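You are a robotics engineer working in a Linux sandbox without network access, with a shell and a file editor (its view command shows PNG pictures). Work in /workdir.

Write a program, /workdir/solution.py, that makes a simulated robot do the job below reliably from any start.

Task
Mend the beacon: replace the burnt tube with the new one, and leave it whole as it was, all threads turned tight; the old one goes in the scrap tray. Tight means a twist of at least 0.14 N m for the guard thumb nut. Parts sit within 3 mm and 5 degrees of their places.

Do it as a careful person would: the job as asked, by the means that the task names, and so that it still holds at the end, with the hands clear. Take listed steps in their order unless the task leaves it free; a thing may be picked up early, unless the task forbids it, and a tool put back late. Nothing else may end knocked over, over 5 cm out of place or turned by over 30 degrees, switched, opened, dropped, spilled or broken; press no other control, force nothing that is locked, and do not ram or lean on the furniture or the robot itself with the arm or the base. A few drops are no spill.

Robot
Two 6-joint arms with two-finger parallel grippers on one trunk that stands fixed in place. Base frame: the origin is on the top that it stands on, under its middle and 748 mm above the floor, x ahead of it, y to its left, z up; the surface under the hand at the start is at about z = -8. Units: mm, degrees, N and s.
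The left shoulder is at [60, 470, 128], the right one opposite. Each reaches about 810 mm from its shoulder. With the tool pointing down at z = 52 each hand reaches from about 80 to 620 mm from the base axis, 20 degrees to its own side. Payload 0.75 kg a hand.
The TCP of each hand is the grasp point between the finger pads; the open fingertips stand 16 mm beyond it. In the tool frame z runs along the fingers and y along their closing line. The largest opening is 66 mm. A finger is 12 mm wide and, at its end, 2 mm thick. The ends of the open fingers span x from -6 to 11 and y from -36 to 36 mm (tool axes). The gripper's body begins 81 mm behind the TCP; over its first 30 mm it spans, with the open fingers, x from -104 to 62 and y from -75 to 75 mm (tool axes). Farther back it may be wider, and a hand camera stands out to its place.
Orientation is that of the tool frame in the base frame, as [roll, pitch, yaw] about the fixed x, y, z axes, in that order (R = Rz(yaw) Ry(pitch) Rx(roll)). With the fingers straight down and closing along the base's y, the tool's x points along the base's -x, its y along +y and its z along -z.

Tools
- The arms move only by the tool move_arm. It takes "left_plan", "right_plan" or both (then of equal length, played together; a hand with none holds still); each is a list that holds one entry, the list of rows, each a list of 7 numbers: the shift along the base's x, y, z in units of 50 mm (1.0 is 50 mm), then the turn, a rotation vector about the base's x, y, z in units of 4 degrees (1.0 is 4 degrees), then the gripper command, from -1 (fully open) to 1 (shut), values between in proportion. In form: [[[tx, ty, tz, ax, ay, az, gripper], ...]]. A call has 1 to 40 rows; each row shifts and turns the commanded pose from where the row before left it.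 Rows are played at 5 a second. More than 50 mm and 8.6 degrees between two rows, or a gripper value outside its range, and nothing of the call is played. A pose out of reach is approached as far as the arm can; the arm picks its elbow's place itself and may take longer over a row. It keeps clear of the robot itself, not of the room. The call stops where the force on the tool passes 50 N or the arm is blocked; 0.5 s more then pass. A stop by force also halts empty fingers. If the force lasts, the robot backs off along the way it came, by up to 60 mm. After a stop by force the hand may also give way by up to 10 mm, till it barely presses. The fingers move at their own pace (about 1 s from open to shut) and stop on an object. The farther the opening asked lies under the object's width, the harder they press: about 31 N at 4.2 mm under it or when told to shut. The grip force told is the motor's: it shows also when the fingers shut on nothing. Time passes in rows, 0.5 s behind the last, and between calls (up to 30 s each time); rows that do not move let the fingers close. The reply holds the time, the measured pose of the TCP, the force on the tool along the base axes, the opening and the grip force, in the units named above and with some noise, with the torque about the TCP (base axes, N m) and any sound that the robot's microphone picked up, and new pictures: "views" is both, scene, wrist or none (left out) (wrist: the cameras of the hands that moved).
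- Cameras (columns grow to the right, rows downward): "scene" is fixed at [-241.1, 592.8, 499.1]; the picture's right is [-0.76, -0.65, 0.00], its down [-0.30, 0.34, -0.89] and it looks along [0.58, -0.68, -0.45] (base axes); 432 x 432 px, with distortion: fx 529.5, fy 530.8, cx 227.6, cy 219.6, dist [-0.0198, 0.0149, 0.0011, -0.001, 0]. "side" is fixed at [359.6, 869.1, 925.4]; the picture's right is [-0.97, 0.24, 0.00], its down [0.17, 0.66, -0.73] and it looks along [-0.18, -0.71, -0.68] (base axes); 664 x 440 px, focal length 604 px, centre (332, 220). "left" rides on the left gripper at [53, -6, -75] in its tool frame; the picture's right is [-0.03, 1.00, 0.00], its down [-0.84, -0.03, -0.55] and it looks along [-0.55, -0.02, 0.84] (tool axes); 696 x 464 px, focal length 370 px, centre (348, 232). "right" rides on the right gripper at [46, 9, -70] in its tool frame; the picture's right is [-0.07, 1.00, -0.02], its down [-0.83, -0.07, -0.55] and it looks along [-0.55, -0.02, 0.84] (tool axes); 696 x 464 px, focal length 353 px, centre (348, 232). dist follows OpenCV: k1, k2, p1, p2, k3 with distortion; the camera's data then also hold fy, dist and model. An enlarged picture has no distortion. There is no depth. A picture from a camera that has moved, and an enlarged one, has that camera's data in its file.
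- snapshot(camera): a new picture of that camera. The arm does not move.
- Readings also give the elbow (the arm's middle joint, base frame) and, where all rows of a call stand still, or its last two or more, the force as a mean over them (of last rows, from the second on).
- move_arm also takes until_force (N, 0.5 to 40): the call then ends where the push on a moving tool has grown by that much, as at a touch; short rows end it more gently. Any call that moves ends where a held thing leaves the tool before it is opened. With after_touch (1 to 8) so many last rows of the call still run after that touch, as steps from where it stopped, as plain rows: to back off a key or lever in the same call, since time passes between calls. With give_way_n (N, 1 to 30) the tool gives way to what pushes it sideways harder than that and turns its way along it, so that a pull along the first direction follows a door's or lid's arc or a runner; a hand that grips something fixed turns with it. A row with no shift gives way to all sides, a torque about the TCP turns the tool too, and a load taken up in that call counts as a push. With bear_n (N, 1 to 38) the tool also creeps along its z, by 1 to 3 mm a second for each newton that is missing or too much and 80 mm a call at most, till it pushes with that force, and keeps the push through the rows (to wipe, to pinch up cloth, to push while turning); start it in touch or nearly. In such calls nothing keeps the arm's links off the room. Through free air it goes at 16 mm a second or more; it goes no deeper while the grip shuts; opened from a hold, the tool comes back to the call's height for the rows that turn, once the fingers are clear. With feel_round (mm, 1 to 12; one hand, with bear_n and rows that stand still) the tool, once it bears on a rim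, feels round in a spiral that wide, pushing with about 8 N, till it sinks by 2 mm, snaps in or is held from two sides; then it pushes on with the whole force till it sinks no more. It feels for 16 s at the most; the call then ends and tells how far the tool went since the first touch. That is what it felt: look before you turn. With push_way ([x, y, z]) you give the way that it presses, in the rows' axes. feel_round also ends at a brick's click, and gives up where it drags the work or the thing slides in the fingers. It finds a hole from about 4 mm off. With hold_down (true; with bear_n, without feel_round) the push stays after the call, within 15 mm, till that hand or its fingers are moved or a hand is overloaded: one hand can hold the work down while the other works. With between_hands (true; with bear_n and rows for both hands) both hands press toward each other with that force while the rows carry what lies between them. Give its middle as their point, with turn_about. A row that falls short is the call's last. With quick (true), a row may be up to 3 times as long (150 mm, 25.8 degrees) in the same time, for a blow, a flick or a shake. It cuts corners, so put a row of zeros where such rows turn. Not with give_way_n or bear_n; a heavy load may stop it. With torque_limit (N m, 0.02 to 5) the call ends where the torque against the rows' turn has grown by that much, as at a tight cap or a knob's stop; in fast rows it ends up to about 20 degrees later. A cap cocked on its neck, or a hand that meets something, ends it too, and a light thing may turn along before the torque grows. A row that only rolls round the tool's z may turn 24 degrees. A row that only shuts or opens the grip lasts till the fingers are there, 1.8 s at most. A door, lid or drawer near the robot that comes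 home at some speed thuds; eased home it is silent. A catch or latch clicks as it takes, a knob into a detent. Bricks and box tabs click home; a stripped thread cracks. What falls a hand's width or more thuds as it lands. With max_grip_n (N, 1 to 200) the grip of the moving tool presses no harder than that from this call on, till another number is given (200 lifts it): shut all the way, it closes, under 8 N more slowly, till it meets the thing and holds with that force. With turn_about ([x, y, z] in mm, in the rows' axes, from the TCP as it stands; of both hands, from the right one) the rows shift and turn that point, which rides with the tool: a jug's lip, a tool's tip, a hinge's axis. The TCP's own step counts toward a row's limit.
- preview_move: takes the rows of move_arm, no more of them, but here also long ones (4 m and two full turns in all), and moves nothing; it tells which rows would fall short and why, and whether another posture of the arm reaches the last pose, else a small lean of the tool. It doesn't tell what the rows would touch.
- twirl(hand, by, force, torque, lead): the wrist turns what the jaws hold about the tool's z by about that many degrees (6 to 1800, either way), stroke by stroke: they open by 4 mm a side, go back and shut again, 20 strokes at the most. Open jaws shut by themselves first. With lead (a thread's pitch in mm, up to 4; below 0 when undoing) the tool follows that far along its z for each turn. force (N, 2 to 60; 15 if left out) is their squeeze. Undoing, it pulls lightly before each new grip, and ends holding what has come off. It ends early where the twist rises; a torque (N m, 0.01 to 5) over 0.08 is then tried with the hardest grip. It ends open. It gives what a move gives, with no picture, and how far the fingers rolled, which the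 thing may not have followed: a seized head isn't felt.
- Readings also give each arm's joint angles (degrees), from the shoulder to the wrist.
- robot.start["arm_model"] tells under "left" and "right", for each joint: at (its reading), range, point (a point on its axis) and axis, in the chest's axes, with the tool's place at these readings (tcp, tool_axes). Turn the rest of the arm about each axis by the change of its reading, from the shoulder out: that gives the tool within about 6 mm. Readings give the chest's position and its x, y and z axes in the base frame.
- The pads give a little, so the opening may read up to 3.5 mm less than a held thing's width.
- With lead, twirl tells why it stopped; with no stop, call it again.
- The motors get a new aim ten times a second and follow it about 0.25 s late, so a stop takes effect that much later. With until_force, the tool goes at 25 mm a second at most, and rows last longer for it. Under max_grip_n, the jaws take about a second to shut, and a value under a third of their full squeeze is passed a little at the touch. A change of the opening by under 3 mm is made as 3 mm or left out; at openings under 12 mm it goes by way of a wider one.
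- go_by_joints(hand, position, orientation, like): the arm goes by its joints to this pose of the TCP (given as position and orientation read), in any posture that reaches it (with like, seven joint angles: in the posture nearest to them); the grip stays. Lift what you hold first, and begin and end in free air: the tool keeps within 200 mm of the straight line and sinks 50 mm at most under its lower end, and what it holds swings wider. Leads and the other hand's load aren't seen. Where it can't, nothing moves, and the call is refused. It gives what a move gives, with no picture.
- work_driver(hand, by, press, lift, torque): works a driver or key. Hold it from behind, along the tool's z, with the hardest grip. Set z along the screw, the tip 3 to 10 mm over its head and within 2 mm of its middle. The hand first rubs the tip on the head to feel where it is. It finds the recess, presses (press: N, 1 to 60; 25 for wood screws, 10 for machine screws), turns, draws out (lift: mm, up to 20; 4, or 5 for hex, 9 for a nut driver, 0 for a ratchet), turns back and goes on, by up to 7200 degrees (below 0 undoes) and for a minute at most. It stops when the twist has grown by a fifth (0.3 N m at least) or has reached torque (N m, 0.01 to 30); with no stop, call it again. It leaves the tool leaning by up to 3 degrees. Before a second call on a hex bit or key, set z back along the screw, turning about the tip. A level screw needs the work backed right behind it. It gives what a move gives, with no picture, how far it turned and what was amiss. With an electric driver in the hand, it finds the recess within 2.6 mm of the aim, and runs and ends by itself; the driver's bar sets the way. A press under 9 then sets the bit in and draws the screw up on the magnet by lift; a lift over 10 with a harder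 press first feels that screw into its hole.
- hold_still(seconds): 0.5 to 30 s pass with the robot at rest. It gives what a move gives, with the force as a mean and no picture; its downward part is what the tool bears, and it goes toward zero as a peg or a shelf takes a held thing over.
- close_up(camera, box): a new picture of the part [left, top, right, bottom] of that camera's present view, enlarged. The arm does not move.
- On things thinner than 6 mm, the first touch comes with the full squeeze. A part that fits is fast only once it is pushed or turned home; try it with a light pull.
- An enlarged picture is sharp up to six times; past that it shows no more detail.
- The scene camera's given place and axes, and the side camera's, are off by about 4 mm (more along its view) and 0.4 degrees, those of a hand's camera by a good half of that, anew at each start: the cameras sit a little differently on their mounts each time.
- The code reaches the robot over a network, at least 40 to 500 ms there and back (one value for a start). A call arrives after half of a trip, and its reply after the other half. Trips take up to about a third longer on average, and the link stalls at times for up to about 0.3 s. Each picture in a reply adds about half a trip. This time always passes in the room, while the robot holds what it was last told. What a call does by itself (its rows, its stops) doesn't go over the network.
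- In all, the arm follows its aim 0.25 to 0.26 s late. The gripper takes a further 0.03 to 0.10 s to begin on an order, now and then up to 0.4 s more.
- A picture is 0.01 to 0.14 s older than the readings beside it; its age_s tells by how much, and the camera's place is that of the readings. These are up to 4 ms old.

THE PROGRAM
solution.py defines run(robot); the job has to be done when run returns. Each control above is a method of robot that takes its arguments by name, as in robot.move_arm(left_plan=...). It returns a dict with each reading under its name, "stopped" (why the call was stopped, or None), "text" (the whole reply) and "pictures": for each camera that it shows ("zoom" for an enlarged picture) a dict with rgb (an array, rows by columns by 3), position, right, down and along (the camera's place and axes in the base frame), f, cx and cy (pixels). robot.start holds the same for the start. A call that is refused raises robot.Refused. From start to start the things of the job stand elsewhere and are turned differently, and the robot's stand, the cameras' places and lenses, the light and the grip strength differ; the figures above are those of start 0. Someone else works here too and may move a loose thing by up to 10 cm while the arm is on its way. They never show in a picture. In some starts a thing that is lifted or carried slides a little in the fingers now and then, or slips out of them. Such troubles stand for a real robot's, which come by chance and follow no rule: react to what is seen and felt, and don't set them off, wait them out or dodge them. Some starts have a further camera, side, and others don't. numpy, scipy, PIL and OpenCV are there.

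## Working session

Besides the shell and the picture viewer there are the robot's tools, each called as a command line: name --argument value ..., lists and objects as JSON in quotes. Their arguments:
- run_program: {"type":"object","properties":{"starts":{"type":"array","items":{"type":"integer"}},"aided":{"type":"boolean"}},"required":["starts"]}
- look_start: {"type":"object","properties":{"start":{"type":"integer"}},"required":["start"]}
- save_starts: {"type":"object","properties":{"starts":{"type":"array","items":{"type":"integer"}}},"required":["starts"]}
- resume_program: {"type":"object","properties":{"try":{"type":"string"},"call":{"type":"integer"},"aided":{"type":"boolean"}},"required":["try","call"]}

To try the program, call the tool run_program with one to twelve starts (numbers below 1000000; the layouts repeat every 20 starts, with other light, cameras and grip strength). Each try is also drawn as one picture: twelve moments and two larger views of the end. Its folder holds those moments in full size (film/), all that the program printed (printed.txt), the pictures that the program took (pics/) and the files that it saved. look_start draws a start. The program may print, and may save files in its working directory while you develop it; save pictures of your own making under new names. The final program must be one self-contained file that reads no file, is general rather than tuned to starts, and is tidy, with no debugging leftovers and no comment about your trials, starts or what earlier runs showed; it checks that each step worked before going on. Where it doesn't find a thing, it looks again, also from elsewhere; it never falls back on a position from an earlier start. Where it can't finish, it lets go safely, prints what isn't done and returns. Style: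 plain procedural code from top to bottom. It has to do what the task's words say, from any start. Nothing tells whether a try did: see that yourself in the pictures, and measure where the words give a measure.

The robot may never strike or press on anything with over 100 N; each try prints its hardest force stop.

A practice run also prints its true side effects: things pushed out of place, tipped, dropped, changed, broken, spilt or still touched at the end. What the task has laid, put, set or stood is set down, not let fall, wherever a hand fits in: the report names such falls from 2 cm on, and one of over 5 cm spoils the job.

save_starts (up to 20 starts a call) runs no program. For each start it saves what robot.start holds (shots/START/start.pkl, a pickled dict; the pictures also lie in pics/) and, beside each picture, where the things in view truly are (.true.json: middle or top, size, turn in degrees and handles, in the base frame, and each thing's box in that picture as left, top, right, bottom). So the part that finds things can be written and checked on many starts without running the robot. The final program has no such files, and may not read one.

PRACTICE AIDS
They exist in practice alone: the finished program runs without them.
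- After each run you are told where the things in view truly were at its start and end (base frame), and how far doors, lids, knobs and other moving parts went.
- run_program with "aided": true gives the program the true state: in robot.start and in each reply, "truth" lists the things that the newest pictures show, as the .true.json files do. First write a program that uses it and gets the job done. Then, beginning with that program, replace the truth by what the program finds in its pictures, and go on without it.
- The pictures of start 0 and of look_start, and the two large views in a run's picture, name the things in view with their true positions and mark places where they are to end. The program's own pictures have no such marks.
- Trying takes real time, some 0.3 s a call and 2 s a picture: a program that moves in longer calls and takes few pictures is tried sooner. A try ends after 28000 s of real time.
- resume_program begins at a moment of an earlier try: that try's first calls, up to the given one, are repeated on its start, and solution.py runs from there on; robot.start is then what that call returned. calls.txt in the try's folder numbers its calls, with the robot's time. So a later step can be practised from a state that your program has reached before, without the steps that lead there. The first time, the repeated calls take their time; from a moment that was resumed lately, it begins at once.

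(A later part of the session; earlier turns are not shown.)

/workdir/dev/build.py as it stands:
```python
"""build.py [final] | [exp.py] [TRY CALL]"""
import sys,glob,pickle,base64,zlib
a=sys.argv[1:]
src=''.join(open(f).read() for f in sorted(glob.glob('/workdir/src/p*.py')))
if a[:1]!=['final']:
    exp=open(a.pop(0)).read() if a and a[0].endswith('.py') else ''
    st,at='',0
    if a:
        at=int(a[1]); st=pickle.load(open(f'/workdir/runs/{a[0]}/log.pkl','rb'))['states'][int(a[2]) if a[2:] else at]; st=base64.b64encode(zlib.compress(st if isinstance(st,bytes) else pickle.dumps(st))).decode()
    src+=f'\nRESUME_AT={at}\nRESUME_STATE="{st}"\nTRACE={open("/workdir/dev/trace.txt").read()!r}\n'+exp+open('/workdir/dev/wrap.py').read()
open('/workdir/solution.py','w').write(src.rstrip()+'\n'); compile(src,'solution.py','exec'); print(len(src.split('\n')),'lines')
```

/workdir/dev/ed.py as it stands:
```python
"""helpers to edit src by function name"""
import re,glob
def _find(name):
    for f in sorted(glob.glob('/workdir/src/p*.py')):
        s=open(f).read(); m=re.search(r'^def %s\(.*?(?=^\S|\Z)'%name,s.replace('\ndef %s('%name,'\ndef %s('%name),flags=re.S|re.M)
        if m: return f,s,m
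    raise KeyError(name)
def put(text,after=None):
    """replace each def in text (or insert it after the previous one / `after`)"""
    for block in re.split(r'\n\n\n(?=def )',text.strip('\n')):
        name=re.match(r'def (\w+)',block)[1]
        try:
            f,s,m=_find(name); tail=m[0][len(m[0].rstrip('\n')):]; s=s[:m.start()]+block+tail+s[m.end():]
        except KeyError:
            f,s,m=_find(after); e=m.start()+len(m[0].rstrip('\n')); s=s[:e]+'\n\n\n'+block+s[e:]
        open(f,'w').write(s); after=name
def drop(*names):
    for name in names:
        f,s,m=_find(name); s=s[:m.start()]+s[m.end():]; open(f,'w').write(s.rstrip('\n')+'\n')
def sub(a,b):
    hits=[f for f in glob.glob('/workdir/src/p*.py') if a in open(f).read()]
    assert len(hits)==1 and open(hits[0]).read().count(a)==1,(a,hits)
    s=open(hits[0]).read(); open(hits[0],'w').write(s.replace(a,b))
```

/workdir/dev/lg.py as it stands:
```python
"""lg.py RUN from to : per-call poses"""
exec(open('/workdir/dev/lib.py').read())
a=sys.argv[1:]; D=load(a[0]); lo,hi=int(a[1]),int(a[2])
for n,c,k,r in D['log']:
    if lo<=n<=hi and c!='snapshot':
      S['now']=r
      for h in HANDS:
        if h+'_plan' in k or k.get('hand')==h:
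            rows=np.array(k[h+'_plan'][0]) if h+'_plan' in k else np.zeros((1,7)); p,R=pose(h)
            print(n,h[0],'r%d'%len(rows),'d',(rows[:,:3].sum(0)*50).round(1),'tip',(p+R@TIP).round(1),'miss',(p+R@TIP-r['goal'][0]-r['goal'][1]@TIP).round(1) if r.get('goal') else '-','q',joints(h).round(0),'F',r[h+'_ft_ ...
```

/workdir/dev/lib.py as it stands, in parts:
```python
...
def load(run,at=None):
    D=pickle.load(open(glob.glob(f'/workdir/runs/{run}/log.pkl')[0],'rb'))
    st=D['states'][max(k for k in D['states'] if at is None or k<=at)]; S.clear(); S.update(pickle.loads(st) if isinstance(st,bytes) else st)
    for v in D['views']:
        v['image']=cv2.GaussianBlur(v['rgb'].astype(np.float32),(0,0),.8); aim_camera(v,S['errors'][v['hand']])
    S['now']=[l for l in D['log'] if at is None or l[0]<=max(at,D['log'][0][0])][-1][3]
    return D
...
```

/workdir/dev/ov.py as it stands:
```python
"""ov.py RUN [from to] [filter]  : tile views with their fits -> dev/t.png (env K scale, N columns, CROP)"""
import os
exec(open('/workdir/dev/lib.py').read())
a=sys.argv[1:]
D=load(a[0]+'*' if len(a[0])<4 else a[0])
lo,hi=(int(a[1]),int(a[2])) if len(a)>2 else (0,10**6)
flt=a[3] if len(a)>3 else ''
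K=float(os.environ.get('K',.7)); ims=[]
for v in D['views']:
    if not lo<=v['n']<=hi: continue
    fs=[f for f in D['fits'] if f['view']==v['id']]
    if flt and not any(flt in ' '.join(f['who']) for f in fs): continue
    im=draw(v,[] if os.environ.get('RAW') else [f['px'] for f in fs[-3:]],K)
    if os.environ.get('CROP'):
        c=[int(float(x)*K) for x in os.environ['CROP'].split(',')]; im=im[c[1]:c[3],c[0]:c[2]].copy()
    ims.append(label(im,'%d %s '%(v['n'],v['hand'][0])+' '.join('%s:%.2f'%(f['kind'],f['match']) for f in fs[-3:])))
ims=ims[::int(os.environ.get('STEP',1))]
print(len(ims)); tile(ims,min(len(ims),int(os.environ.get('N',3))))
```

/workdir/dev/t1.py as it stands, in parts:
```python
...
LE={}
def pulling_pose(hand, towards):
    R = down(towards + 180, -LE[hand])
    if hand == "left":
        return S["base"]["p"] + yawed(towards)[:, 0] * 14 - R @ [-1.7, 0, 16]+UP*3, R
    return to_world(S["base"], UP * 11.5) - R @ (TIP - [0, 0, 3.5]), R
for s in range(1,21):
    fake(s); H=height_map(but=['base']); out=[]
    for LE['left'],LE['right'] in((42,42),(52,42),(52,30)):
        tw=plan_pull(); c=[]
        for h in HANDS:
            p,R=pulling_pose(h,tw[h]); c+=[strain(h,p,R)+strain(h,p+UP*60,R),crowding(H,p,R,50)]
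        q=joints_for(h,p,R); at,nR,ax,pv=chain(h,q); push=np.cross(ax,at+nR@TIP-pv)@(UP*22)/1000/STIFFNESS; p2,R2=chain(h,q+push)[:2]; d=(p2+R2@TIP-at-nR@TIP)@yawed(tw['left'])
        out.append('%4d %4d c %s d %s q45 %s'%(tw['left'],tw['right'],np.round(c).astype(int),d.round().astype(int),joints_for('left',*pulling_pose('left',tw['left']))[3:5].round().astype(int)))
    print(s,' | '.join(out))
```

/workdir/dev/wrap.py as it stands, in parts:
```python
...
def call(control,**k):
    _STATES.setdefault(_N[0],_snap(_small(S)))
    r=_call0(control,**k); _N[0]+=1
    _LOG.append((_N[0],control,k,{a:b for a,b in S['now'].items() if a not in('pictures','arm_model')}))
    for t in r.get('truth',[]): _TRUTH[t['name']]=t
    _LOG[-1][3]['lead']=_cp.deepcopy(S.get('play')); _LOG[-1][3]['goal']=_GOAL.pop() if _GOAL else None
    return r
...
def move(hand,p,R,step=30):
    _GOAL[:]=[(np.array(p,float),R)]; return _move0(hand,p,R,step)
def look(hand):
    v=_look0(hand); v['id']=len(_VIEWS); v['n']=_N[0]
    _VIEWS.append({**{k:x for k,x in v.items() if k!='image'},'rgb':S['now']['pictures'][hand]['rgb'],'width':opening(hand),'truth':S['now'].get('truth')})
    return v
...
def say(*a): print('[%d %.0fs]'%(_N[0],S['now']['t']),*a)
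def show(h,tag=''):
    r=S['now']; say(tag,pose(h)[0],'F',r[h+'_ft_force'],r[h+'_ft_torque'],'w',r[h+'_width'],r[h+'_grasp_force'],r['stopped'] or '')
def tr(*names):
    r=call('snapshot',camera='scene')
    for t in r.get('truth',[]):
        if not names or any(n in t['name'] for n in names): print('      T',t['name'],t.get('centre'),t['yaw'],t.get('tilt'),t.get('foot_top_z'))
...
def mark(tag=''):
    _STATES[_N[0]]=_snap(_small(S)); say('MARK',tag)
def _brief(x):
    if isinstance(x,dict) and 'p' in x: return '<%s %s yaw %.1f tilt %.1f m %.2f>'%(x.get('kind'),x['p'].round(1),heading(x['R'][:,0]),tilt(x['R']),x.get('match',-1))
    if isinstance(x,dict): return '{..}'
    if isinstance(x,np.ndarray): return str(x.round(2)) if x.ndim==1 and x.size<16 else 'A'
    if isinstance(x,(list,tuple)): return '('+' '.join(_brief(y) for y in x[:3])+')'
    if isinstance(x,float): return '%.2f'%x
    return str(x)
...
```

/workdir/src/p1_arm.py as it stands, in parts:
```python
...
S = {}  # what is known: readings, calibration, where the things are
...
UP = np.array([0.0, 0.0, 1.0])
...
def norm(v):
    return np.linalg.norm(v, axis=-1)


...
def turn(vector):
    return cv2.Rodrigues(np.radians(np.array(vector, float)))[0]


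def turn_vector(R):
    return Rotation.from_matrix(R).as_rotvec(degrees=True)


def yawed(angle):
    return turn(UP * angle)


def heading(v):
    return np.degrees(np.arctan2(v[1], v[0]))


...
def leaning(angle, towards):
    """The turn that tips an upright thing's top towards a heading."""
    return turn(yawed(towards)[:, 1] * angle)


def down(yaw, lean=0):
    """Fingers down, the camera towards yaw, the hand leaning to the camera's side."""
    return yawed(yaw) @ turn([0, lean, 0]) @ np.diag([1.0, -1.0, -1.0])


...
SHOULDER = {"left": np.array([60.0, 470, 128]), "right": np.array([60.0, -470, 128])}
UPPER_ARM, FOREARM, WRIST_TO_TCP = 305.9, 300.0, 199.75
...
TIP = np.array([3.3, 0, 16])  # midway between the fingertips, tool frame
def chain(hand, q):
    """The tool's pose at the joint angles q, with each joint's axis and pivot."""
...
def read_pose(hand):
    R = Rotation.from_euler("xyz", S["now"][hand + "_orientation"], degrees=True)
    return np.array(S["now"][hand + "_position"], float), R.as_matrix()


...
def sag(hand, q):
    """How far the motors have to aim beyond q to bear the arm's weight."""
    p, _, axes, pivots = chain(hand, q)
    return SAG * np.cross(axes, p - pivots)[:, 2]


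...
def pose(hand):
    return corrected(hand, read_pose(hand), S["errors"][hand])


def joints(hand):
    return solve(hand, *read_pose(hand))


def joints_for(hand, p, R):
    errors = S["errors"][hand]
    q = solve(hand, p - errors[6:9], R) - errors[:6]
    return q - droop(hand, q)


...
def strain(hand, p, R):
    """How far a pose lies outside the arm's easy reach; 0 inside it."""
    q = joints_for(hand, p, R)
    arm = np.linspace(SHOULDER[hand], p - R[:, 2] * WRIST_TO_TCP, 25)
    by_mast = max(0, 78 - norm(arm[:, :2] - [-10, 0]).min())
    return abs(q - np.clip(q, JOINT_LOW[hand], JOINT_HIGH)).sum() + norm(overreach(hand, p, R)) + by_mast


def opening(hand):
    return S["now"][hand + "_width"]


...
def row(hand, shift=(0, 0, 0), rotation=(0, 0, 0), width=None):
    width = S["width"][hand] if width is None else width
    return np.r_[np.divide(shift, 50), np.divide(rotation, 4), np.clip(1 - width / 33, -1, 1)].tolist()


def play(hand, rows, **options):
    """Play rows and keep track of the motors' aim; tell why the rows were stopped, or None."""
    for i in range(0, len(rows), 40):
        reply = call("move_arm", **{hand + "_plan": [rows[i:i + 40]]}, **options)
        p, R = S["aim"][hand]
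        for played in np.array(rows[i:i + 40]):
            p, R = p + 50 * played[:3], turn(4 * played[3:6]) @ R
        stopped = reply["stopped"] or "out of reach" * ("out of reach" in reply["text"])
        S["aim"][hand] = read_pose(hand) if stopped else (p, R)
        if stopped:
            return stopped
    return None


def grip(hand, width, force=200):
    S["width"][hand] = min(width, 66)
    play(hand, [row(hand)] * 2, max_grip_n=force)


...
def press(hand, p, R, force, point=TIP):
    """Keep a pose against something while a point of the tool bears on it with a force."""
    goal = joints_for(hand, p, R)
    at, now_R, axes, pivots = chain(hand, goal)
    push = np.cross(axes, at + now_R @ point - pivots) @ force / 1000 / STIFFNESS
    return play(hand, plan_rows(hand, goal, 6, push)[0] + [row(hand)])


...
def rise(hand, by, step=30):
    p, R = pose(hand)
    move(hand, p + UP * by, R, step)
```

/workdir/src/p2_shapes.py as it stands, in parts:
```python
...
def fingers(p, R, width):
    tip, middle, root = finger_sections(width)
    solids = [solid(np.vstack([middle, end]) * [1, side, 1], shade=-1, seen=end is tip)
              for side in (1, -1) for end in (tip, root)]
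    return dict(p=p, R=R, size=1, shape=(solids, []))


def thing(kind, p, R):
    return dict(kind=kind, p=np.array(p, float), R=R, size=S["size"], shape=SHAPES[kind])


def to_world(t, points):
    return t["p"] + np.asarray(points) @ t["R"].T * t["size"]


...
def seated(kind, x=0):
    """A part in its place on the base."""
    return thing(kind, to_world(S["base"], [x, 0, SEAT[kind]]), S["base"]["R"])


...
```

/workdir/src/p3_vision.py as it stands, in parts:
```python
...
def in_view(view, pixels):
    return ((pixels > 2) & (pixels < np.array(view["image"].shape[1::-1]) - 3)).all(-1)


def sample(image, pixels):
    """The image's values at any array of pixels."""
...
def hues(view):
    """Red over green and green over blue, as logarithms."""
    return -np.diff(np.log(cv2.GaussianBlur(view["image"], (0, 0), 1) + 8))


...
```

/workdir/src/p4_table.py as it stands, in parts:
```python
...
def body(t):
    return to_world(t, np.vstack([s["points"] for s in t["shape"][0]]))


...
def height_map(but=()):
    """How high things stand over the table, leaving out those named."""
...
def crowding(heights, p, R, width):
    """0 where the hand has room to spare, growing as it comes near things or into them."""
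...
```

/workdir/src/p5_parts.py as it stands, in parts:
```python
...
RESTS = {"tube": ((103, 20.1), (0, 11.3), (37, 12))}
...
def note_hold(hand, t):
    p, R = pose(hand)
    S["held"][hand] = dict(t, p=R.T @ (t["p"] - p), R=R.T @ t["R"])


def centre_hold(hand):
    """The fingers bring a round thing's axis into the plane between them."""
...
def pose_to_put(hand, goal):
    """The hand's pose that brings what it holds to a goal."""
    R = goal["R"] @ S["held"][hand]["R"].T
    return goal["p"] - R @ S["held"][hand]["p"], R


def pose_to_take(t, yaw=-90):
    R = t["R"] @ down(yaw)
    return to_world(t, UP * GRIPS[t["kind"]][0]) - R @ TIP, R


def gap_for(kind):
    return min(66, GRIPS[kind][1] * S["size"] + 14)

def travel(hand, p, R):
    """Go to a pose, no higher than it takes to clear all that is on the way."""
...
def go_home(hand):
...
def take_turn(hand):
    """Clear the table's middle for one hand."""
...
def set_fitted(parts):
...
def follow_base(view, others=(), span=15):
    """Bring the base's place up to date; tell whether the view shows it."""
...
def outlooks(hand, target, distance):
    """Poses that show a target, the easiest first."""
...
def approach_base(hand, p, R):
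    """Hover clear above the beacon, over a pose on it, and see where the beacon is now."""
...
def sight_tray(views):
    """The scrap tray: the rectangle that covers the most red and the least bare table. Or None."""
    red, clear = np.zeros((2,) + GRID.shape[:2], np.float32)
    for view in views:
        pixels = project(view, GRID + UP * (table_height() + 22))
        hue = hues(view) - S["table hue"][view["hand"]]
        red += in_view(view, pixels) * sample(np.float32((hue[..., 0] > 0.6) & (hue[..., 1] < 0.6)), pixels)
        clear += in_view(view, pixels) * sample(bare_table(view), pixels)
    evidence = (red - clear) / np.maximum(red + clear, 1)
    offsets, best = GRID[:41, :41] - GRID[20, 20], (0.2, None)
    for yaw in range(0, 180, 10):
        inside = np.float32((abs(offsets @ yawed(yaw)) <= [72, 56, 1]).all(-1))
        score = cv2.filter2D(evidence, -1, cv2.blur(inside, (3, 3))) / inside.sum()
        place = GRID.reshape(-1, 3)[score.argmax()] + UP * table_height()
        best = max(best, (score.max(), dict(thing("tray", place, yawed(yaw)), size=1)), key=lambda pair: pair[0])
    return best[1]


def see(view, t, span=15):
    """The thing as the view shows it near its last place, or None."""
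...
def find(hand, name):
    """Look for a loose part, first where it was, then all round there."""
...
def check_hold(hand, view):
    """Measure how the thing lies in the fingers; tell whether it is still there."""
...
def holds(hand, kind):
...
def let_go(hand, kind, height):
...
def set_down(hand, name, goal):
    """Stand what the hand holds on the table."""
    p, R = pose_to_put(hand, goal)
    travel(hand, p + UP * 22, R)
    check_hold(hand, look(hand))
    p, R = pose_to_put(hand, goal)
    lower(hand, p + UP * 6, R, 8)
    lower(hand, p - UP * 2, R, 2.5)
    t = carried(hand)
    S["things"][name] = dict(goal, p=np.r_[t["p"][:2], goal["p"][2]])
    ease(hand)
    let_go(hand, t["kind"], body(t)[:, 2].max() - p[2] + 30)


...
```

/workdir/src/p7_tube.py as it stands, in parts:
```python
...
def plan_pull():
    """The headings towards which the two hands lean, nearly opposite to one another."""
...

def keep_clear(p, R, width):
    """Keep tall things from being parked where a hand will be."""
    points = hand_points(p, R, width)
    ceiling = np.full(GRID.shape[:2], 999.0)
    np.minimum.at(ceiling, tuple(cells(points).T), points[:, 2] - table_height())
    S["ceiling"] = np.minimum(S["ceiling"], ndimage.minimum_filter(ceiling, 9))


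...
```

```bash
cd /workdir && grep -n "left the tool" -r runs/020_start17/calls.txt | head; python - <<'E'
exec(open('/workdir/dev/lib.py').read())
D=load('020_start17')
for n,c,k,r in D['log']:
    if r['stopped'] and c!='snapshot': print(n,r['stopped'],r['text'][:600]); N=n
import os
os.system(f'python dev/lg.py 020_start17 {N-16} {N+12} | cut -c1-175')
E
```

```text
236 r r1 d [ 2.5 -0.9 -4.1] tip [247.9  15.2  43.2] miss [-1.5 -0.8 -0.4] q [69. 52. 47. -0. 83. -5.] F [-2.6, -8.9, -0.6] T 0.09 w 28.9 0.1  
237 r r1 d [1.5 0.8 0.5] tip [250.1  15.7  43.7] miss [ 0.7 -0.4  0.2] q [69. 53. 47. -0. 84. -5.] F [-1.9, -5.7, -0.7] T -0.05 w 28.9 0.1  
238 r r1 d [-2.8  0.1  4.3] tip [250.1  15.7  43.8] miss - q [69. 53. 47. -0. 84. -5.] F [0.8, 0.9, -0.3] T 0.01 w 28.9 0.0  
239 r r36 d [0. 0. 0.] tip [248.9  16.5  45.6] miss - q [69. 52. 47. -0. 83. -6.] F [-1.1, 0.7, 0.1] T 0.09 w 28.4 0.0  
241 r r4 d [-1.9  2.1 -4.3] tip [250.8  15.4  44.2] miss [ 0.3 -0.9  0.6] q [ 69.  52.  47.  -0.  83. -25.] F [-3.2, -10.6, -0.3] T -0.09 w 28.4 0.0  
242 r r1 d [ 1.2 -1.7  4.4] tip [250.7  15.9  44.4] miss - q [ 69.  52.  47.  -0.  83. -25.] F [-0.1, 1.2, -0.3] T -0.03 w 28.4 0.1  
243 r r2 d [0. 0. 0.] tip [250.   16.7  44.4] miss - q [ 69.  52.  47.  -0.  83. -25.] F [0.2, 1.5, 0.3] T 0.03 w 19.9 19.6  
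244 r r2 d [ 1.   2.9 14.7] tip [250.1  17.5  50.3] miss [0.1 0.7 1.9] q [ 69.  52.  46.  -0.  84. -25.] F [-1.7, -3.9, -2.6] T 0.0 w 19.9 19.6  
245 r r1 d [ 0.8 -2.6  2.8] tip [250.2  17.5  52.6] miss [ 0.2  0.7 -1.7] q [ 69.  52.  46.  -0.  84. -25.] F [0.7, 5.1, -2.6] T -0.05 w 19.9 18.8  
246 r r1 d [-0.1 -0.4  4.6] tip [249.7  15.4  56.9] miss [-0.3 -1.3  0.3] q [ 69.  52.  46.  -0.  85. -25.] F [1.8, 1.1, -3.0] T -0.08 w 19.9 18.7  
247 r r1 d [ -0.    0.3 -10.7] tip [249.7  16.1  60.1] miss [-0.3 -0.7 -0.3] q [ 69.  52.  46.  -0.  86. -25.] F [-3.4, -6.3, -0.5] T -0.1 w 19.9 19.9  
249 r r3 d [-0.1 -3.2 76.8] tip [250.1  15.7 136.9] miss [ 0.5 -0.4  0.4] q [ 69.  51.  31.  -0. 100. -26.] F [-4.8, -11.0, -3.0] T -0.06 w 19.9 18.7  
250 r r8 d [ -33.1 -190.8   -2.1] tip [ 218.5 -173.6  136. ] miss [-3.1 -0.8 -0.5] q [ 64.   9.  96.  -1.  75. -60.] F [1.9, 6.1, 0.7] T -0.06 w 19.9 19.2  
251 r r5 d [   5.5    3.8 -123.8] tip [ 224.  -171.1   20.1] miss [ 2.4  1.8 -0.3] q [ 64.  20. 106.  -3.  55. -59.] F [0.7, 0.7, 2.7] T 0.03 w 5.1 0.0 stopped in row 5 (right
253 r r1 d [-2.4  3.1 -5.4] tip [ 225.  -165.9   18.4] miss [3.4 6.9 6.4] q [ 64.  20. 106.  -2.  53. -59.] F [1.6, -0.3, 2.7] T 0.05 w 0.0 12.1  
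254 r r1 d [-2.4 -7.1 -8. ] tip [ 221.5 -173.1   11.4] miss [-0.  -0.3  0.9] q [ 64.  21. 107.  -2.  52. -59.] F [0.4, 0.8, 2.7] T -0.02 w 0.0 12.0  
255 r r1 d [ 1.  -0.3 -7.1] tip [ 221.4 -173.9    4.1] miss [-0.2 -1.  -0.2] q [ 64.  21. 108.  -3.  51. -59.] F [1.5, 1.3, 2.6] T 0.06 w 0.0 12.4  
256 r r1 d [6.4 5.6 1.5] tip [ 221.3 -171.9    1.9] miss [-0.2  1.   0.3] q [ 64.  22. 108.  -2.  51. -59.] F [-3.4, -3.9, 1.2] T -0.04 w 0.0 12.2  
257 r r1 d [-5.2 -4.8 -5.9] tip [ 221.9 -171.4   -1.4] miss [ 0.4  1.4 -0.8] q [ 64.  22. 108.  -2.  50. -59.] F [1.6, 2.0, 2.5] T 0.04 w 0.0 11.7  
258 r r1 d [-1.5 -0.8 -2.3] tip [ 222.2 -172.3   -3. ] miss [0.6 0.6 0.7] q [ 63.  22. 108.  -2.  50. -59.] F [1.3, 2.0, 1.9] T 0.08 w 0.0 11.8  
259 r r1 d [-1.1 -1.5 -0.6] tip [ 221.4 -173.7   -3.7] miss [-0.1 -0.9 -0.1] q [ 64.  23. 108.  -3.  50. -58.] F [1.5, 0.8, 1.1] T 0.08 w 0.0 12.2  
260 r r1 d [3.9 2.8 5.4] tip [ 221.3 -174.1   -3.7] miss - q [ 64.  23. 108.  -3.  50. -58.] F [-0.4, -0.2, 0.1] T -0.02 w 0.0 12.7  
261 r r2 d [0. 0. 0.] tip [ 220.8 -175.    -3.7] miss - q [ 64.  23. 108.  -3.  50. -58.] F [-0.2, -1.7, 0.0] T -0.01 w 35.0 0.0  
262 r r3 d [ 0.9  2.2 17.6] tip [ 221.6 -175.     8.7] miss [ 0.8 -0.   0.4] q [ 64.  21. 107.  -3.  53. -58.] F [-1.1, -0.2, -3.7] T -0.03 w 35.0 0.0  
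263 r r1 d [-2.1  0.5  6.3] tip [ 221.1 -174.8   15.4] miss [0.3 0.2 0.6] q [ 64.  20. 107.  -3.  54. -58.] F [0.2, -0.1, -4.4] T -0.06 w 35.0 0.0  
251 stopped in row 5 (right hand): the held thing left the tool; the commanded pose is now the measured one t: 497.1
left_position: [339.1, 381.6, 331.1]
left_orientation: [179.5, -0.1, 179.4]
left_ft_force: [-1.6, -0.4, -1.8]
left_ft_torque: [-0.01, 0.03, -0.08]
left_width: 38.0
left_grasp_force: 0.0
left_joint angles: [17.9, -9.4, 0.0, 80.5, -0.5, 109.2, 17.1]
left_elbow: [69.0, 466.9, 434.1]
right_position: [220.5, -164.1, 38.9]
right_orientation: [-179.5, -2.1, -56.1]
right_ft_force: [0.7, 0.7, 2.7]
right_ft_torque: [-0.03, 0.05, 0.03]
right_width: 5.1
right_grasp_force: 0.0
right_joint angles: [63.6, 8.9, 0.0, 117.2, -2.6, 54.6, -58.9]
right_elbow: [106.9, -376.0, 415.0]
right joints allow a tu
```

```bash
cd /workdir && python - <<'E'
import sys; sys.path.insert(0,'dev')
from ed import *
sub('''        S["aim"][hand] = read_pose(hand) if stopped else (p, R)''','''        S["aim"][hand] = slack_aim(hand) if stopped else (p, R)''')
put('''
def slack_aim(hand):
    """The motors' aim at which the arm rests where it is without pushing."""
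    q = joints(hand)
    return chain(hand, q + sag(hand, q) + S["play"][hand].mean(0))[:2]
''',after='row')
put('''
def working_point(hand):
    """The point of the tool frame that has to be exact: the fingertips or the foot of their load."""
    return S["held"][hand]["p"] if hand in S["held"] else TIP


def miss(hand, p, R):
    at, now_R = pose(hand)
    return at - p + (now_R - R) @ working_point(hand)


def by_wrist(hand, p, R, way=UP):
    """The pose, tipped a little so that the wrist alone makes up for a small sideways miss."""
    (at, now_R), point, wrist = pose(hand), working_point(hand), -UP * WRIST_TO_TCP
    aside = at - p + (now_R - R) @ wrist
    aside -= way * (aside @ way)
    lever = R @ (wrist - point)
    tipped = turn(np.degrees(np.cross(lever, aside * (norm(aside) < 3))) / (lever @ lever)) @ R
    return p + (R - tipped) @ point, tipped


def settle(hand, p, R, within=0.6, tries=6):
    """Move until the hand rests sideways within a tolerance of a pose."""
    for _ in range(tries):
        off = miss(hand, p, R)
        level = abs(off[2]) < max(1.5, 2.5 * within)
        if level and norm(off[:2]) < within and norm(turn_vector(R @ pose(hand)[1].T)) < 1.2:
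            return
        move(hand, *by_wrist(hand, p + UP * off[2] * level, R))


def lower(hand, p, R, step=5, way=-UP):
    """Creep along a line to p. Tell how far short the hand stayed on meeting something."""
    short, stalls, free = -miss(hand, p, R) @ way, 0, S["play"][hand]
    while short > 0.6 and stalls < 2:
        stride = min(step, short)
        move(hand, *by_wrist(hand, p - way * (short - stride), R, way))
        left = -miss(hand, p, R) @ way
        stalls = stalls + 1 if short - left < 0.25 * stride else 0
        if short - left > 0.8 * stride:
            free = S["play"][hand]
        short = left
    S["play"][hand] = free
    return short


def ease(hand):
    """Take back the push that the motors have built up."""
    (p, R), (slack_p, slack_R) = S["aim"][hand], slack_aim(hand)
    shift, rotation = slack_p - p, turn_vector(slack_R @ R.T)
    count = int(norm(shift) / 10 + norm(rotation) / 5) + 1
    play(hand, [row(hand, shift / count, rotation / count)] * count)
''',after='move')
put('''
def pulling_pose(hand, towards):
    """The left hand astride the burnt tube or the right one on it, leaning towards a heading."""
    if hand == "left":
        R = down(towards + 180, -50)
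        return S["base"]["p"] + yawed(towards)[:, 0] * 16 + UP * 2 - R @ [-1.7, 0, 16], R
    R = down(towards + 180, -42)
    return to_world(S["base"], UP * 11.5) - R @ (TIP - [0, 0, 3.5]), R


def bear_on_base(towards):
    """Hold the base down with the left hand."""
    take_turn("left")
    grip("left", 52 * S["size"])
    approach_base("left", *pulling_pose("left", towards))
    p, R = pulling_pose("left", towards)
    settle("left", p + UP * 25, R, 1.2)
    follow_base(look("left"))
    p, R = pulling_pose("left", towards)
    lower("left", p - UP * 2, R)
    touch = pose("left")
    press("left", *touch, -UP * 10)
    return touch


def grip_burnt_tube(towards):
    grip("right", gap_for("tube"))
    for distance in (45, 18):
        p, R = pulling_pose("right", towards)
        settle("right", p - R[:, 2] * distance, R, 1.5, 3)
        follow_base(look("right"), [fingers(*pose("left"), opening("left"))])
    p, R = pulling_pose("right", towards)
    lower("right", p, R, 5, R[:, 2])
    grip("right", 0)
    note_hold("right", seated("tube"))
    centre_hold("right")
    return pose("right")


def pull_tube():
    """The left hand holds the base down while the right one pulls the burnt tube ever harder."""
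    towards = plan_pull()
    touch = bear_on_base(towards["left"])
    p, R = pulling_pose("right", towards["right"])
    back = yawed(towards["right"])[:, 0]
    travel("right", p - R[:, 2] * 130, R)
    out = False
    for _ in range(3):
        hold = grip_burnt_tube(towards["right"])
        for force in range(3, 37, 3):
            press("left", *touch, -UP * np.clip(force, 10, 22))
            press("right", *hold, (UP + 0.2 * back) * force)
            out = miss("right", *hold)[2] - miss("left", *touch)[2] > 16
            if out or not holds("right", "tube"):
                break
        ease("right")
        if holds("right", "tube"):
            break
    if not out:
        grip("right", gap_for("tube"))
    move("right", pose("right")[0] + UP * 30 + back * 90, R)
    ease("left")
    rise("left", 70)
    if not holds("right", "tube"):
        raise RuntimeError("the burnt tube could not be pulled")
    set_fitted([])


def redness(view):
    hue = hues(view) - S["table hue"][view["hand"]]
    return np.float32((hue[..., 0] > 0.6) & (hue[..., 1] < 0.6))


def find_tray(hand):
    for outlook in outlooks(hand, S["things"]["tray"]["p"], 330):
        travel(hand, *outlook)
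        view = look(hand)
        tray = sight_tray([view])
        if tray:
            S["things"]["tray"] = tray
            return view
    raise RuntimeError("the scrap tray was not found")


def place_in_tray(hand):
    """How the hand can rest the tube that it holds on the tray's floor."""
    heights, back = height_map(but=["tray"]), -S["held"][hand]["R"][2]
    angle, height = min(RESTS["tube"], key=lambda rest: abs(rest[0] - np.degrees(np.arccos(back[2]))))
    places = []
    for towards in range(0, 360, 15):
        place = S["things"]["tray"]["p"] + yawed(towards) @ [15, 0, height * S["size"] + 4]
        places.append(thing("tube", place, leaning(-angle, towards) @ yawed(towards - heading(back))))

    def effort(t):
        p, R = pose_to_put(hand, t)
        swing = abs(joints_for(hand, p, R) - joints(hand))[3:].sum()
        return strain(hand, p, R) + strain(hand, p + UP * 60, R) + crowding(heights, p, R, 40) + swing / 200

    return min(places, key=effort)
''',after='keep_clear')
sub('''        hue = hues(view) - S["table hue"][view["hand"]]
        red += in_view(view, pixels) * sample(np.float32((hue[..., 0] > 0.6) & (hue[..., 1] < 0.6)), pixels)''','''        red += in_view(view, pixels) * sample(redness(view), pixels)''')
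sub('''let_go(hand, t["kind"], body(t)[:, 2].max() - p[2] + 30)''','''let_go(hand, t["kind"], body(t)[:, 2].max() - p[2] + 45)''')
E
cat > dev/exp.py <<'E'
def experiment(robot):
    rise("left",40)
    pull_tube()
    tr('base','burnt')
    h="right"
    check_hold(h,look(h))
    find_tray(h)
    set_down(h,"burnt tube",place_in_tray(h))
    find_tray(h)
    tr('burnt','tray')
    go_home(h); show(h); say(S['aim'][h][0],read_pose(h)[0])
    a=S['aim'][h]
    r=call('go_by_joints',hand=h,position=a[0].tolist(),orientation=Rotation.from_matrix(a[1]).as_euler('xyz',degrees=True).tolist()); say(r['text'][:200],read_pose(h)[0])
    for d in(-40,40):
        rise(h,d); say(S['aim'][h][0],read_pose(h)[0])
    mark('scrapped')
    h="left"
    grip(h,66)
    approach_base(h,*pose_to_take(seated("tube")))
    p,R=pose_to_take(seated("tube"))
    move(h,p+UP*15,R); follow_base(look(h))
    t=find(h,"new tube")
    home=heading(SHOULDER[h]-t['p'])
    for yaw in(-120,0,120):
        R=down(home+yaw); travel(h,t['p']+UP*80+R[:,0]*15,R); say(_brief(see(look(h),t)))
E
python dev/build.py dev/exp.py 020_start14 429
```

```text
1586 lines
```

resume_program --try "020_start14" --call 429 --aided true

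```text
start 14: the program ran to its end; ended at 742 s after 86 calls; force stops 0; side effects: none; picture: runs/023_start14/film.png
truly, at the start (base frame, mm): beacon base middle [298.0, 183.0, 24.0], turned -96.0 degrees; new tube middle [369.0, -46.0, 11.0], turned -76.0 degrees; amber dome middle [299.0, 184.0, 69.0], turned -96.0 degrees; wire guard middle [298.0, 183.0, 83.0], turned -96.0 degrees; guard thumb nut middle [305.0, 244.0, 47.0], turned 127.0 degrees; guard thumb nut middle [291.0, 121.0, 45.0], turned -96.0 degrees; scrap top [305.0, -173.0, -2.0], turned -64.0 degrees; spare tube holder middle [478.0, 242.0, 5.0], turned -123.0 degrees; alarm clock middle [546.0, -604.0, 67.0], turned -112.0 degrees; scrap tray middle [305.0, -173.0, 11.0], turned -64.0 degrees
truly, at the end (base frame, mm): beacon base middle [304.0, 182.0, 24.0], turned -101.0 degrees; new tube middle [144.0, 110.0, 27.0], turned -8.0 degrees; reflector ring middle [314.0, 323.0, 2.0], turned -103.0 degrees; clear inner lens middle [433.0, 340.0, 26.0], turned -104.0 degrees; amber dome middle [434.0, 145.0, 33.0], turned -98.0 degrees; wire guard middle [133.0, 231.0, 42.0], turned -97.0 degrees; guard thumb nut middle [372.0, 297.0, 2.0], turned -51.0 degrees; guard thumb nut middle [192.0, 161.0, 2.0], turned 21.0 degrees; burnt tube middle [292.0, -174.0, 14.0], turned 110.0 degrees; scrap top [305.0, -173.0, -2.0], turned -64.0 degrees; scrap tray middle [305.0, -173.0, 11.0], turned -64.0 degrees; spare tube holder middle [478.0, 242.0, 5.0], turned -123.0 degrees; leaflet middle [577.0, -125.0, 125.0], turned -103.0 degrees
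[430 634s]   plan_pull() -> {..}
      T beacon base [304.0, 182.0, 24.0] -101.0 0 [-5.0, 53.0]
      T burnt tube [306.0, 109.0, 152.0] -101.0 8 [117.0, 187.0]
[479 692s]   check_hold(right {..}) -> True
[481 698s]   sight_tray(({..})) -> <tray [ 300.  -170.    -6.5] yaw 120.0 tilt 0.0 m -1.00>
[484 701s]   check_hold(right {..}) -> True
[494 711s]   set_down(right burnt tube <tube [ 310.6 -159.4    9.8] yaw 43.3 tilt 37.0 m -1.00>) -> None
[496 713s]   sight_tray(({..})) -> <tray [ 300.  -165.    -6.5] yaw 120.0 tilt 0.0 m -1.00>
      T burnt tube [292.0, -174.0, 14.0] 110.0 102 [-20.0, 49.0]
      T scrap tray [305.0, -173.0, 11.0] -64.0 0 [-5.0, 27.0]
[498 716s]  [ 307.89 -330.76  329.2 ] F [-4.6, -1.3, -4.2] [0.01, -0.06, 0.05] w 38.1 0.0 
[498 716s] [ 315.58 -329.33  337.89] [ 312.8 -328.6  329.4]
[499 717s] t: 716.6
left_position: [314.6, 206.5, 124.0]
left_orientation: [179.5, -49.9, -96.5]
left_ft_force: [-0.4, 0.8, -3.8]
left_ft_torque: [0.03, -0.09, 0.07]
left_width: 52.6
left_grasp_force: 0.1
left_j [ 314.2 -328.4  331.6]
[500 718s] [ 312.97 -330.88  299.99] [ 314.2 -329.2  294.2]
[501 719s] [ 316.36 -328.82  341.04] [ 314.1 -328.9  334.7]
[501 719s] MARK scrapped
[509 729s]   find(left new tube) -> <tube [141.2 111.6   4.5] yaw 160.4 tilt 0.2 m 0.69>
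[511 733s] <tube [140.5 111.4   4.4] yaw 160.4 tilt 0.1 m 0.75>
[513 737s] <tube [141.4 111.6   4.6] yaw 160.4 tilt 0.2 m 0.66>
[515 741s] <tube [140.8 112.    4.6] yaw 160.4 tilt 0.2 m 0.87>
[515 741s] MARK end
real 81.26372480392456 cpu 1.718923021
```

```bash
cd /workdir && python dev/lg.py 023_start14 436 496 | cut -c1-170 | sed 's/ \+/ /g'; K=.75 N=3 python dev/ov.py 023_start14 478 520
```

```text
437 l r1 d [ 0. -0.6 -5.1] tip [300.7 189.2 54.4] miss [-0.4 0.2 0.9] q [-22. 19. 121. -73. 53. -54.] F [1.3, 0.5, 3.0] T -0.08 w 52.6 0.1 
438 l r1 d [ 0.4 -0.2 -5.1] tip [300.2 189.2 47.9] miss [-0.8 0.2 -1.5] q [-22. 20. 121. -73. 52. -53.] F [0.2, 0.7, 2.5] T -0.04 w 52.6 0.0 
439 l r1 d [ 0.9 -0. -5.2] tip [301.9 188.5 43.7] miss [ 0.9 -0.5 0.8] q [-22. 20. 121. -74. 52. -52.] F [1.3, 0.2, 2.1] T -0.06 w 52.6 0.1 
440 l r1 d [ 0.5 1.7 -5.2] tip [301.2 188.5 38.6] miss [ 0.2 -0.6 -0. ] q [-22. 21. 121. -75. 51. -50.] F [0.9, 0.2, 2.6] T -0.08 w 52.6 0.0 
441 l r1 d [ 1.4 1.9 -5. ] tip [300.7 188.3 36.4] miss [-0.3 -0.7 2.8] q [-22. 22. 122. -76. 51. -49.] F [-0.5, 2.3, 8.2] T -0.23 w 52.9 1.5 
442 l r1 d [ 0.3 0.7 -3.9] tip [301.5 188.3 36.5] miss [ 0.4 -0.7 3.9] q [-22. 22. 122. -76. 51. -49.] F [-4.1, 3.2, 11.6] T -0.12 w 53.1 1.6 
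443 l r1 d [-2.1 -0.8 -3.7] tip [301.7 188.3 36.2] miss [ 0.7 -0.7 3.6] q [-22. 22. 122. -76. 52. -49.] F [-3.6, 7.1, 19.5] T -0.33 w 52.9 1.7 
444 l r4 d [-9.4 9.5 -9. ] tip [300.8 188.3 36.3] miss - q [-22. 21. 121. -75. 51. -50.] F [2.7, -9.3, 17.8] T 0.54 w 51.6 0.0 
445 r r17 d [ -29.8 422.9 -178.2] tip [285.2 95.1 137.9] miss [1.1 2.1 3.3] q [ 65. 35. 72. 18. 32. 152.] F [-2.2, -6.1, -0.2] T 0.08 w 38.5 0.1 
446 r r2 d [0. 0. 0.] tip [285.6 95.1 137.9] miss - q [ 65. 35. 71. 18. 32. 152.] F [-2.6, -6.5, 0.0] T 0.05 w 38.5 0.1 
447 r r4 d [ 8.8 55.3 -64.2] tip [294. 149.2 70.7] miss [ 0. 0.1 -0.7] q [ 67. 49. 60. 17. 28. 154.] F [-3.0, -7.7, 0.3] T 0.05 w 38.5 0.1 
449 r r2 d [ 2.4 18.2 -19.6] tip [297.9 166.5 51.3] miss [ 0.7 -1. 0.4] q [ 67. 54. 54. 16. 29. 154.] F [-3.0, -9.8, 0.7] T 0.04 w 38.5 0.1 
451 r r1 d [-0.8 3.9 -3.3] tip [297.3 169.7 47.4] miss [-0.2 -0.4 -0.3] q [ 67. 55. 52. 16. 30. 155.] F [-3.0, -9.8, -0.4] T 0.03 w 38.5 0.2 
452 r r1 d [ 1.8 3.3 -3.4] tip [298.8 173.3 43.3] miss [ 0.6 -0.1 -0.8] q [ 68. 57. 51. 16. 30. 155.] F [-2.4, -9.1, 0.4] T 0.09 w 38.5 0.0 
453 r r1 d [-1. 4.1 -3.1] tip [298.2 177.6 40.1] miss [-0.6 0.6 0.2] q [ 68. 58. 50. 16. 29. 156.] F [-4.2, -9.6, 0.2] T 0.06 w 38.5 0.1 
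454 r r1 d [ 1.8 1.3 -2.8] tip [299.6 179.2 38.1] miss [0.4 0. 0.6] q [ 68. 58. 50. 15. 29. 155.] F [-3.5, -9.4, 0.7] T 0.0 w 38.5 0.0 
455 r r2 d [0. 0. 0.] tip [299.3 179.5 38.2] miss - q [ 68. 58. 49. 15. 30. 155.] F [-1.0, -5.5, 1.3] T 0.08 w 22.1 33.1 
456 l r2 d [1.4 1.6 0.9] tip [300.6 188.2 36.2] miss - q [-22. 21. 121. -75. 51. -50.] F [4.0, -11.9, 13.8] T 0.5 w 51.3 0.0 
457 r r3 d [ 2.3 2.8 10.6] tip [299.4 179.5 38.2] miss - q [ 68. 58. 49. 16. 30. 155.] F [-4.6, -11.8, -0.7] T 0.03 w 22.1 33.2 
458 l r2 d [0. 0. 0.] tip [300.6 188.3 36.3] miss - q [-22. 21. 121. -75. 51. -50.] F [3.2, -9.7, 15.3] T 0.44 w 51.4 0.1 
459 r r5 d [ 2.2 2.6 18.3] tip [299.4 179.7 38.3] miss - q [ 68. 58. 49. 15. 30. 155.] F [-1.7, -4.2, -7.8] T 0.09 w 22.1 33.5 
460 l r2 d [0. 0. 0.] tip [300.6 188.4 36.3] miss - q [-22. 21. 121. -75. 51. -50.] F [4.7, -9.5, 17.0] T 0.45 w 51.4 0.1 
461 r r5 d [ 1.8 1.5 11.5] tip [299.4 180.3 38.3] miss - q [ 68. 58. 49. 16. 29. 154.] F [-2.7, -4.9, -11.8] T 0.1 w 22.1 33.0 
462 l r2 d [-1.9 2.5 -3.6] tip [300.5 189.2 36.4] miss - q [-22. 21. 121. -74. 51. -50.] F [3.0, -10.1, 20.8] T 0.54 w 51.6 0.1 
463 r r5 d [ 2.4 3.6 15.6] tip [299.3 180.5 38.7] miss - q [ 68. 58. 49. 16. 29. 155.] F [-5.9, -14.4, -14.3] T 0.07 w 22.1 33.3 
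464 l r3 d [-2.8 3.8 -5.3] tip [299.9 189.7 36.5] miss - q [-22. 21. 121. -73. 51. -51.] F [2.8, -12.7, 25.5] T 0.68 w 51.4 0.1 
465 r r4 d [ 7.1 -2.3 5.4] tip [299. 181.3 39.8] miss - q [ 68. 58. 49. 16. 29. 154.] F [-2.5, -2.3, -15.7] T 0.13 w 22.1 32.7 
466 l r3 d [-2.7 3.9 -5.2] tip [299.5 190.2 36.6] miss - q [-22. 21. 121. -73. 51. -51.] F [4.0, -12.5, 34.2] T 0.65 w 51.3 0.0 
467 r r5 d [-3.9 4. 11.1] tip [298.9 181.6 39.8] miss - q [ 68. 58. 49. 16. 29. 155.] F [-1.2, -3.9, -17.6] T 0.28 w 22.1 33.0 
468 l r3 d [-2.7 4. -5.1] tip [299.3 190.3 36.6] miss - q [-22. 21. 121. -72. 51. -51.] F [4.7, -15.8, 36.9] T 0.73 w 51.0 0.1 
469 r r5 d [ 3.2 1.1 11.1] tip [299.1 182. 40.2] miss - q [ 68. 58. 49. 16. 29. 155.] F [-3.9, -9.4, -20.7] T 0.4 w 22.1 33.1 
470 l r2 d [-0.9 1.3 -1.7] tip [299.5 190.6 36.6] miss - q [-22. 21. 121. -72. 51. -51.] F [5.4, -16.6, 39.5] T 0.7 w 50.9 0.1 
471 r r5 d [ 6.5 -0.4 11.2] tip [299.5 183.1 41.6] miss - q [ 68. 58. 49. 17. 29. 155.] F [-4.8, -10.0, -22.1] T 0.38 w 22.1 33.2 
472 l r2 d [0. 0. 0.] tip [300.1 191.5 36.7] miss - q [-22. 21. 121. -72. 51. -52.] F [5.5, -11.9, 43.3] T 0.47 w 51.0 0.1 
473 r r5 d [ 1.7 1.4 11.9] tip [316.2 200.5 108.8] miss - q [ 67. 55. 46. 18. 26. 155.] F [1.7, 2.5, -1.7] T 0.09 w 22.1 32.8 
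474 r r4 d [ -6.3 1.4 -31.1] tip [319.8 200.9 119.3] miss - q [ 67. 55. 46. 18. 26. 154.] F [-1.7, -2.3, 0.8] T -0.04 w 22.1 33.0 
475 r r5 d [ -8.9 -91.8 36.1] tip [302.4 111.9 140.2] miss [-0.8 1.1 -6.3] q [ 64. 39. 63. 17. 36. 153.] F [3.0, 9.3, -0.4] T -0.11 w 22.1 33.3 
476 l r8 d [ 21.3 -25.9 43.6] tip [301.7 192.5 36.8] miss - q [-22. 20. 121. -71. 50. -52.] F [-0.8, -1.1, 0.9] T 0.02 w 52.6 0.2 
477 l r4 d [-2.5 -3.5 77.4] tip [302.1 192.5 108.1] miss [0.3 0.1 1.3] q [-22. 10. 116. -62. 57. -68.] F [0.1, 0.8, -3.3] T 0.02 w 52.6 0.0 
480 r r21 d [ -38.2 -325. 54.7] tip [ 257.4 -227.6 212.5] miss [-2. -1.7 1.1] q [52. 3. 88. -1. 87. -1.] F [1.9, 4.1, 1.5] T -0.09 w 22.1 32.9 
482 r r7 d [ 51.4 70.4 -153.8] tip [ 304.5 -166.6 60.2] miss [ 0.6 -0.9 -2.9] q [51. 29. 85. 0. 73. 3.] F [-3.2, -4.9, -0.5] T 0.12 w 22.1 33.1 
483 r r2 d [ -5.1 -0.7 -25.9] tip [ 303.7 -164.9 37.3] miss [-0.2 0.8 -1. ] q [51. 31. 87. 0. 68. 3.] F [0.1, -1.1, 1.3] T 0.04 w 22.1 32.9 
485 r r1 d [ 5.1 2.3 -4.8] tip [ 302.3 -164.3 30.7] miss [-1.6 1.1 1. ] q [51. 33. 85. 1. 71. 3.] F [-4.1, -4.6, -0.3] T -0.02 w 22.1 33.2 
486 r r1 d [ -0.4 -4.7 -11.2] tip [ 305.4 -165.4 23.1] miss [ 1.6 -0. 0.4] q [51. 34. 85. -0. 69. 3.] F [0.4, 1.0, 2.1] T 0.07 w 22.1 32.6 
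487 r r1 d [-1.9 0.4 -2.5] tip [ 303.8 -165.8 20.8] miss [-0.1 -0.4 0.2] q [51. 34. 86. 0. 69. 3.] F [-0.3, 1.4, 2.0] T -0.06 w 22.1 32.7 
488 r r1 d [-0.1 0.5 -2.5] tip [ 303.4 -165.5 17. ] miss [-0.4 -0.1 -1.3] q [51. 35. 86. 0. 69. 3.] F [-1.3, 0.3, 1.5] T -0.03 w 22.1 33.2 
489 r r1 d [ 0.8 -0.2 -2.2] tip [ 303.8 -165.1 16.9] miss [-0. 0.2 2.2] q [51. 35. 86. 0. 69. 3.] F [0.8, 1.6, 9.8] T 0.08 w 22.1 33.0 
490 r r1 d [-0. -0.1 -2.2] tip [ 304.1 -165.2 16.6] miss [0.2 0.2 1.9] q [51. 35. 86. 0. 69. 3.] F [-0.2, 0.1, 11.0] T -0.09 w 22.1 33.1 
491 r r2 d [0.9 3.7 9.4] tip [ 304.6 -165.6 16.8] miss - q [51. 35. 86. 0. 69. 3.] F [-1.4, -2.1, 0.1] T 0.08 w 22.1 32.8 
492 r r2 d [0. 0. 0.] tip [ 305.3 -164.5 16.6] miss - q [51. 34. 86. 0. 68. 3.] F [2.1, 2.5, -0.8] T 0.06 w 38.1 0.0 
493 r r2 d [ 2.9 2.4 17.6] tip [ 305.8 -163.8 27.2] miss [ 0.5 0.8 -1.4] q [51. 34. 84. 0. 70. 3.] F [1.5, 0.1, -3.6] T 0.06 w 38.1 0.0 
494 r r3 d [-0.9 -4.2 57. ] tip [ 304.9 -165.1 84.8] miss [-0.4 -0.5 0.8] q [51. 29. 80. 0. 79. 3.] F [-0.2, 0.4, -3.2] T -0.12 w 38.1 0.0 
495 r r7 d [-58.6 -67.6 121.4] tip [ 255.2 -226.3 213.4] miss [0.2 0. 2. ] q [52. 2. 89. -1. 86. -1.] F [3.4, 4.8, 2.2] T -0.06 w 38.1 0.1 
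10
```

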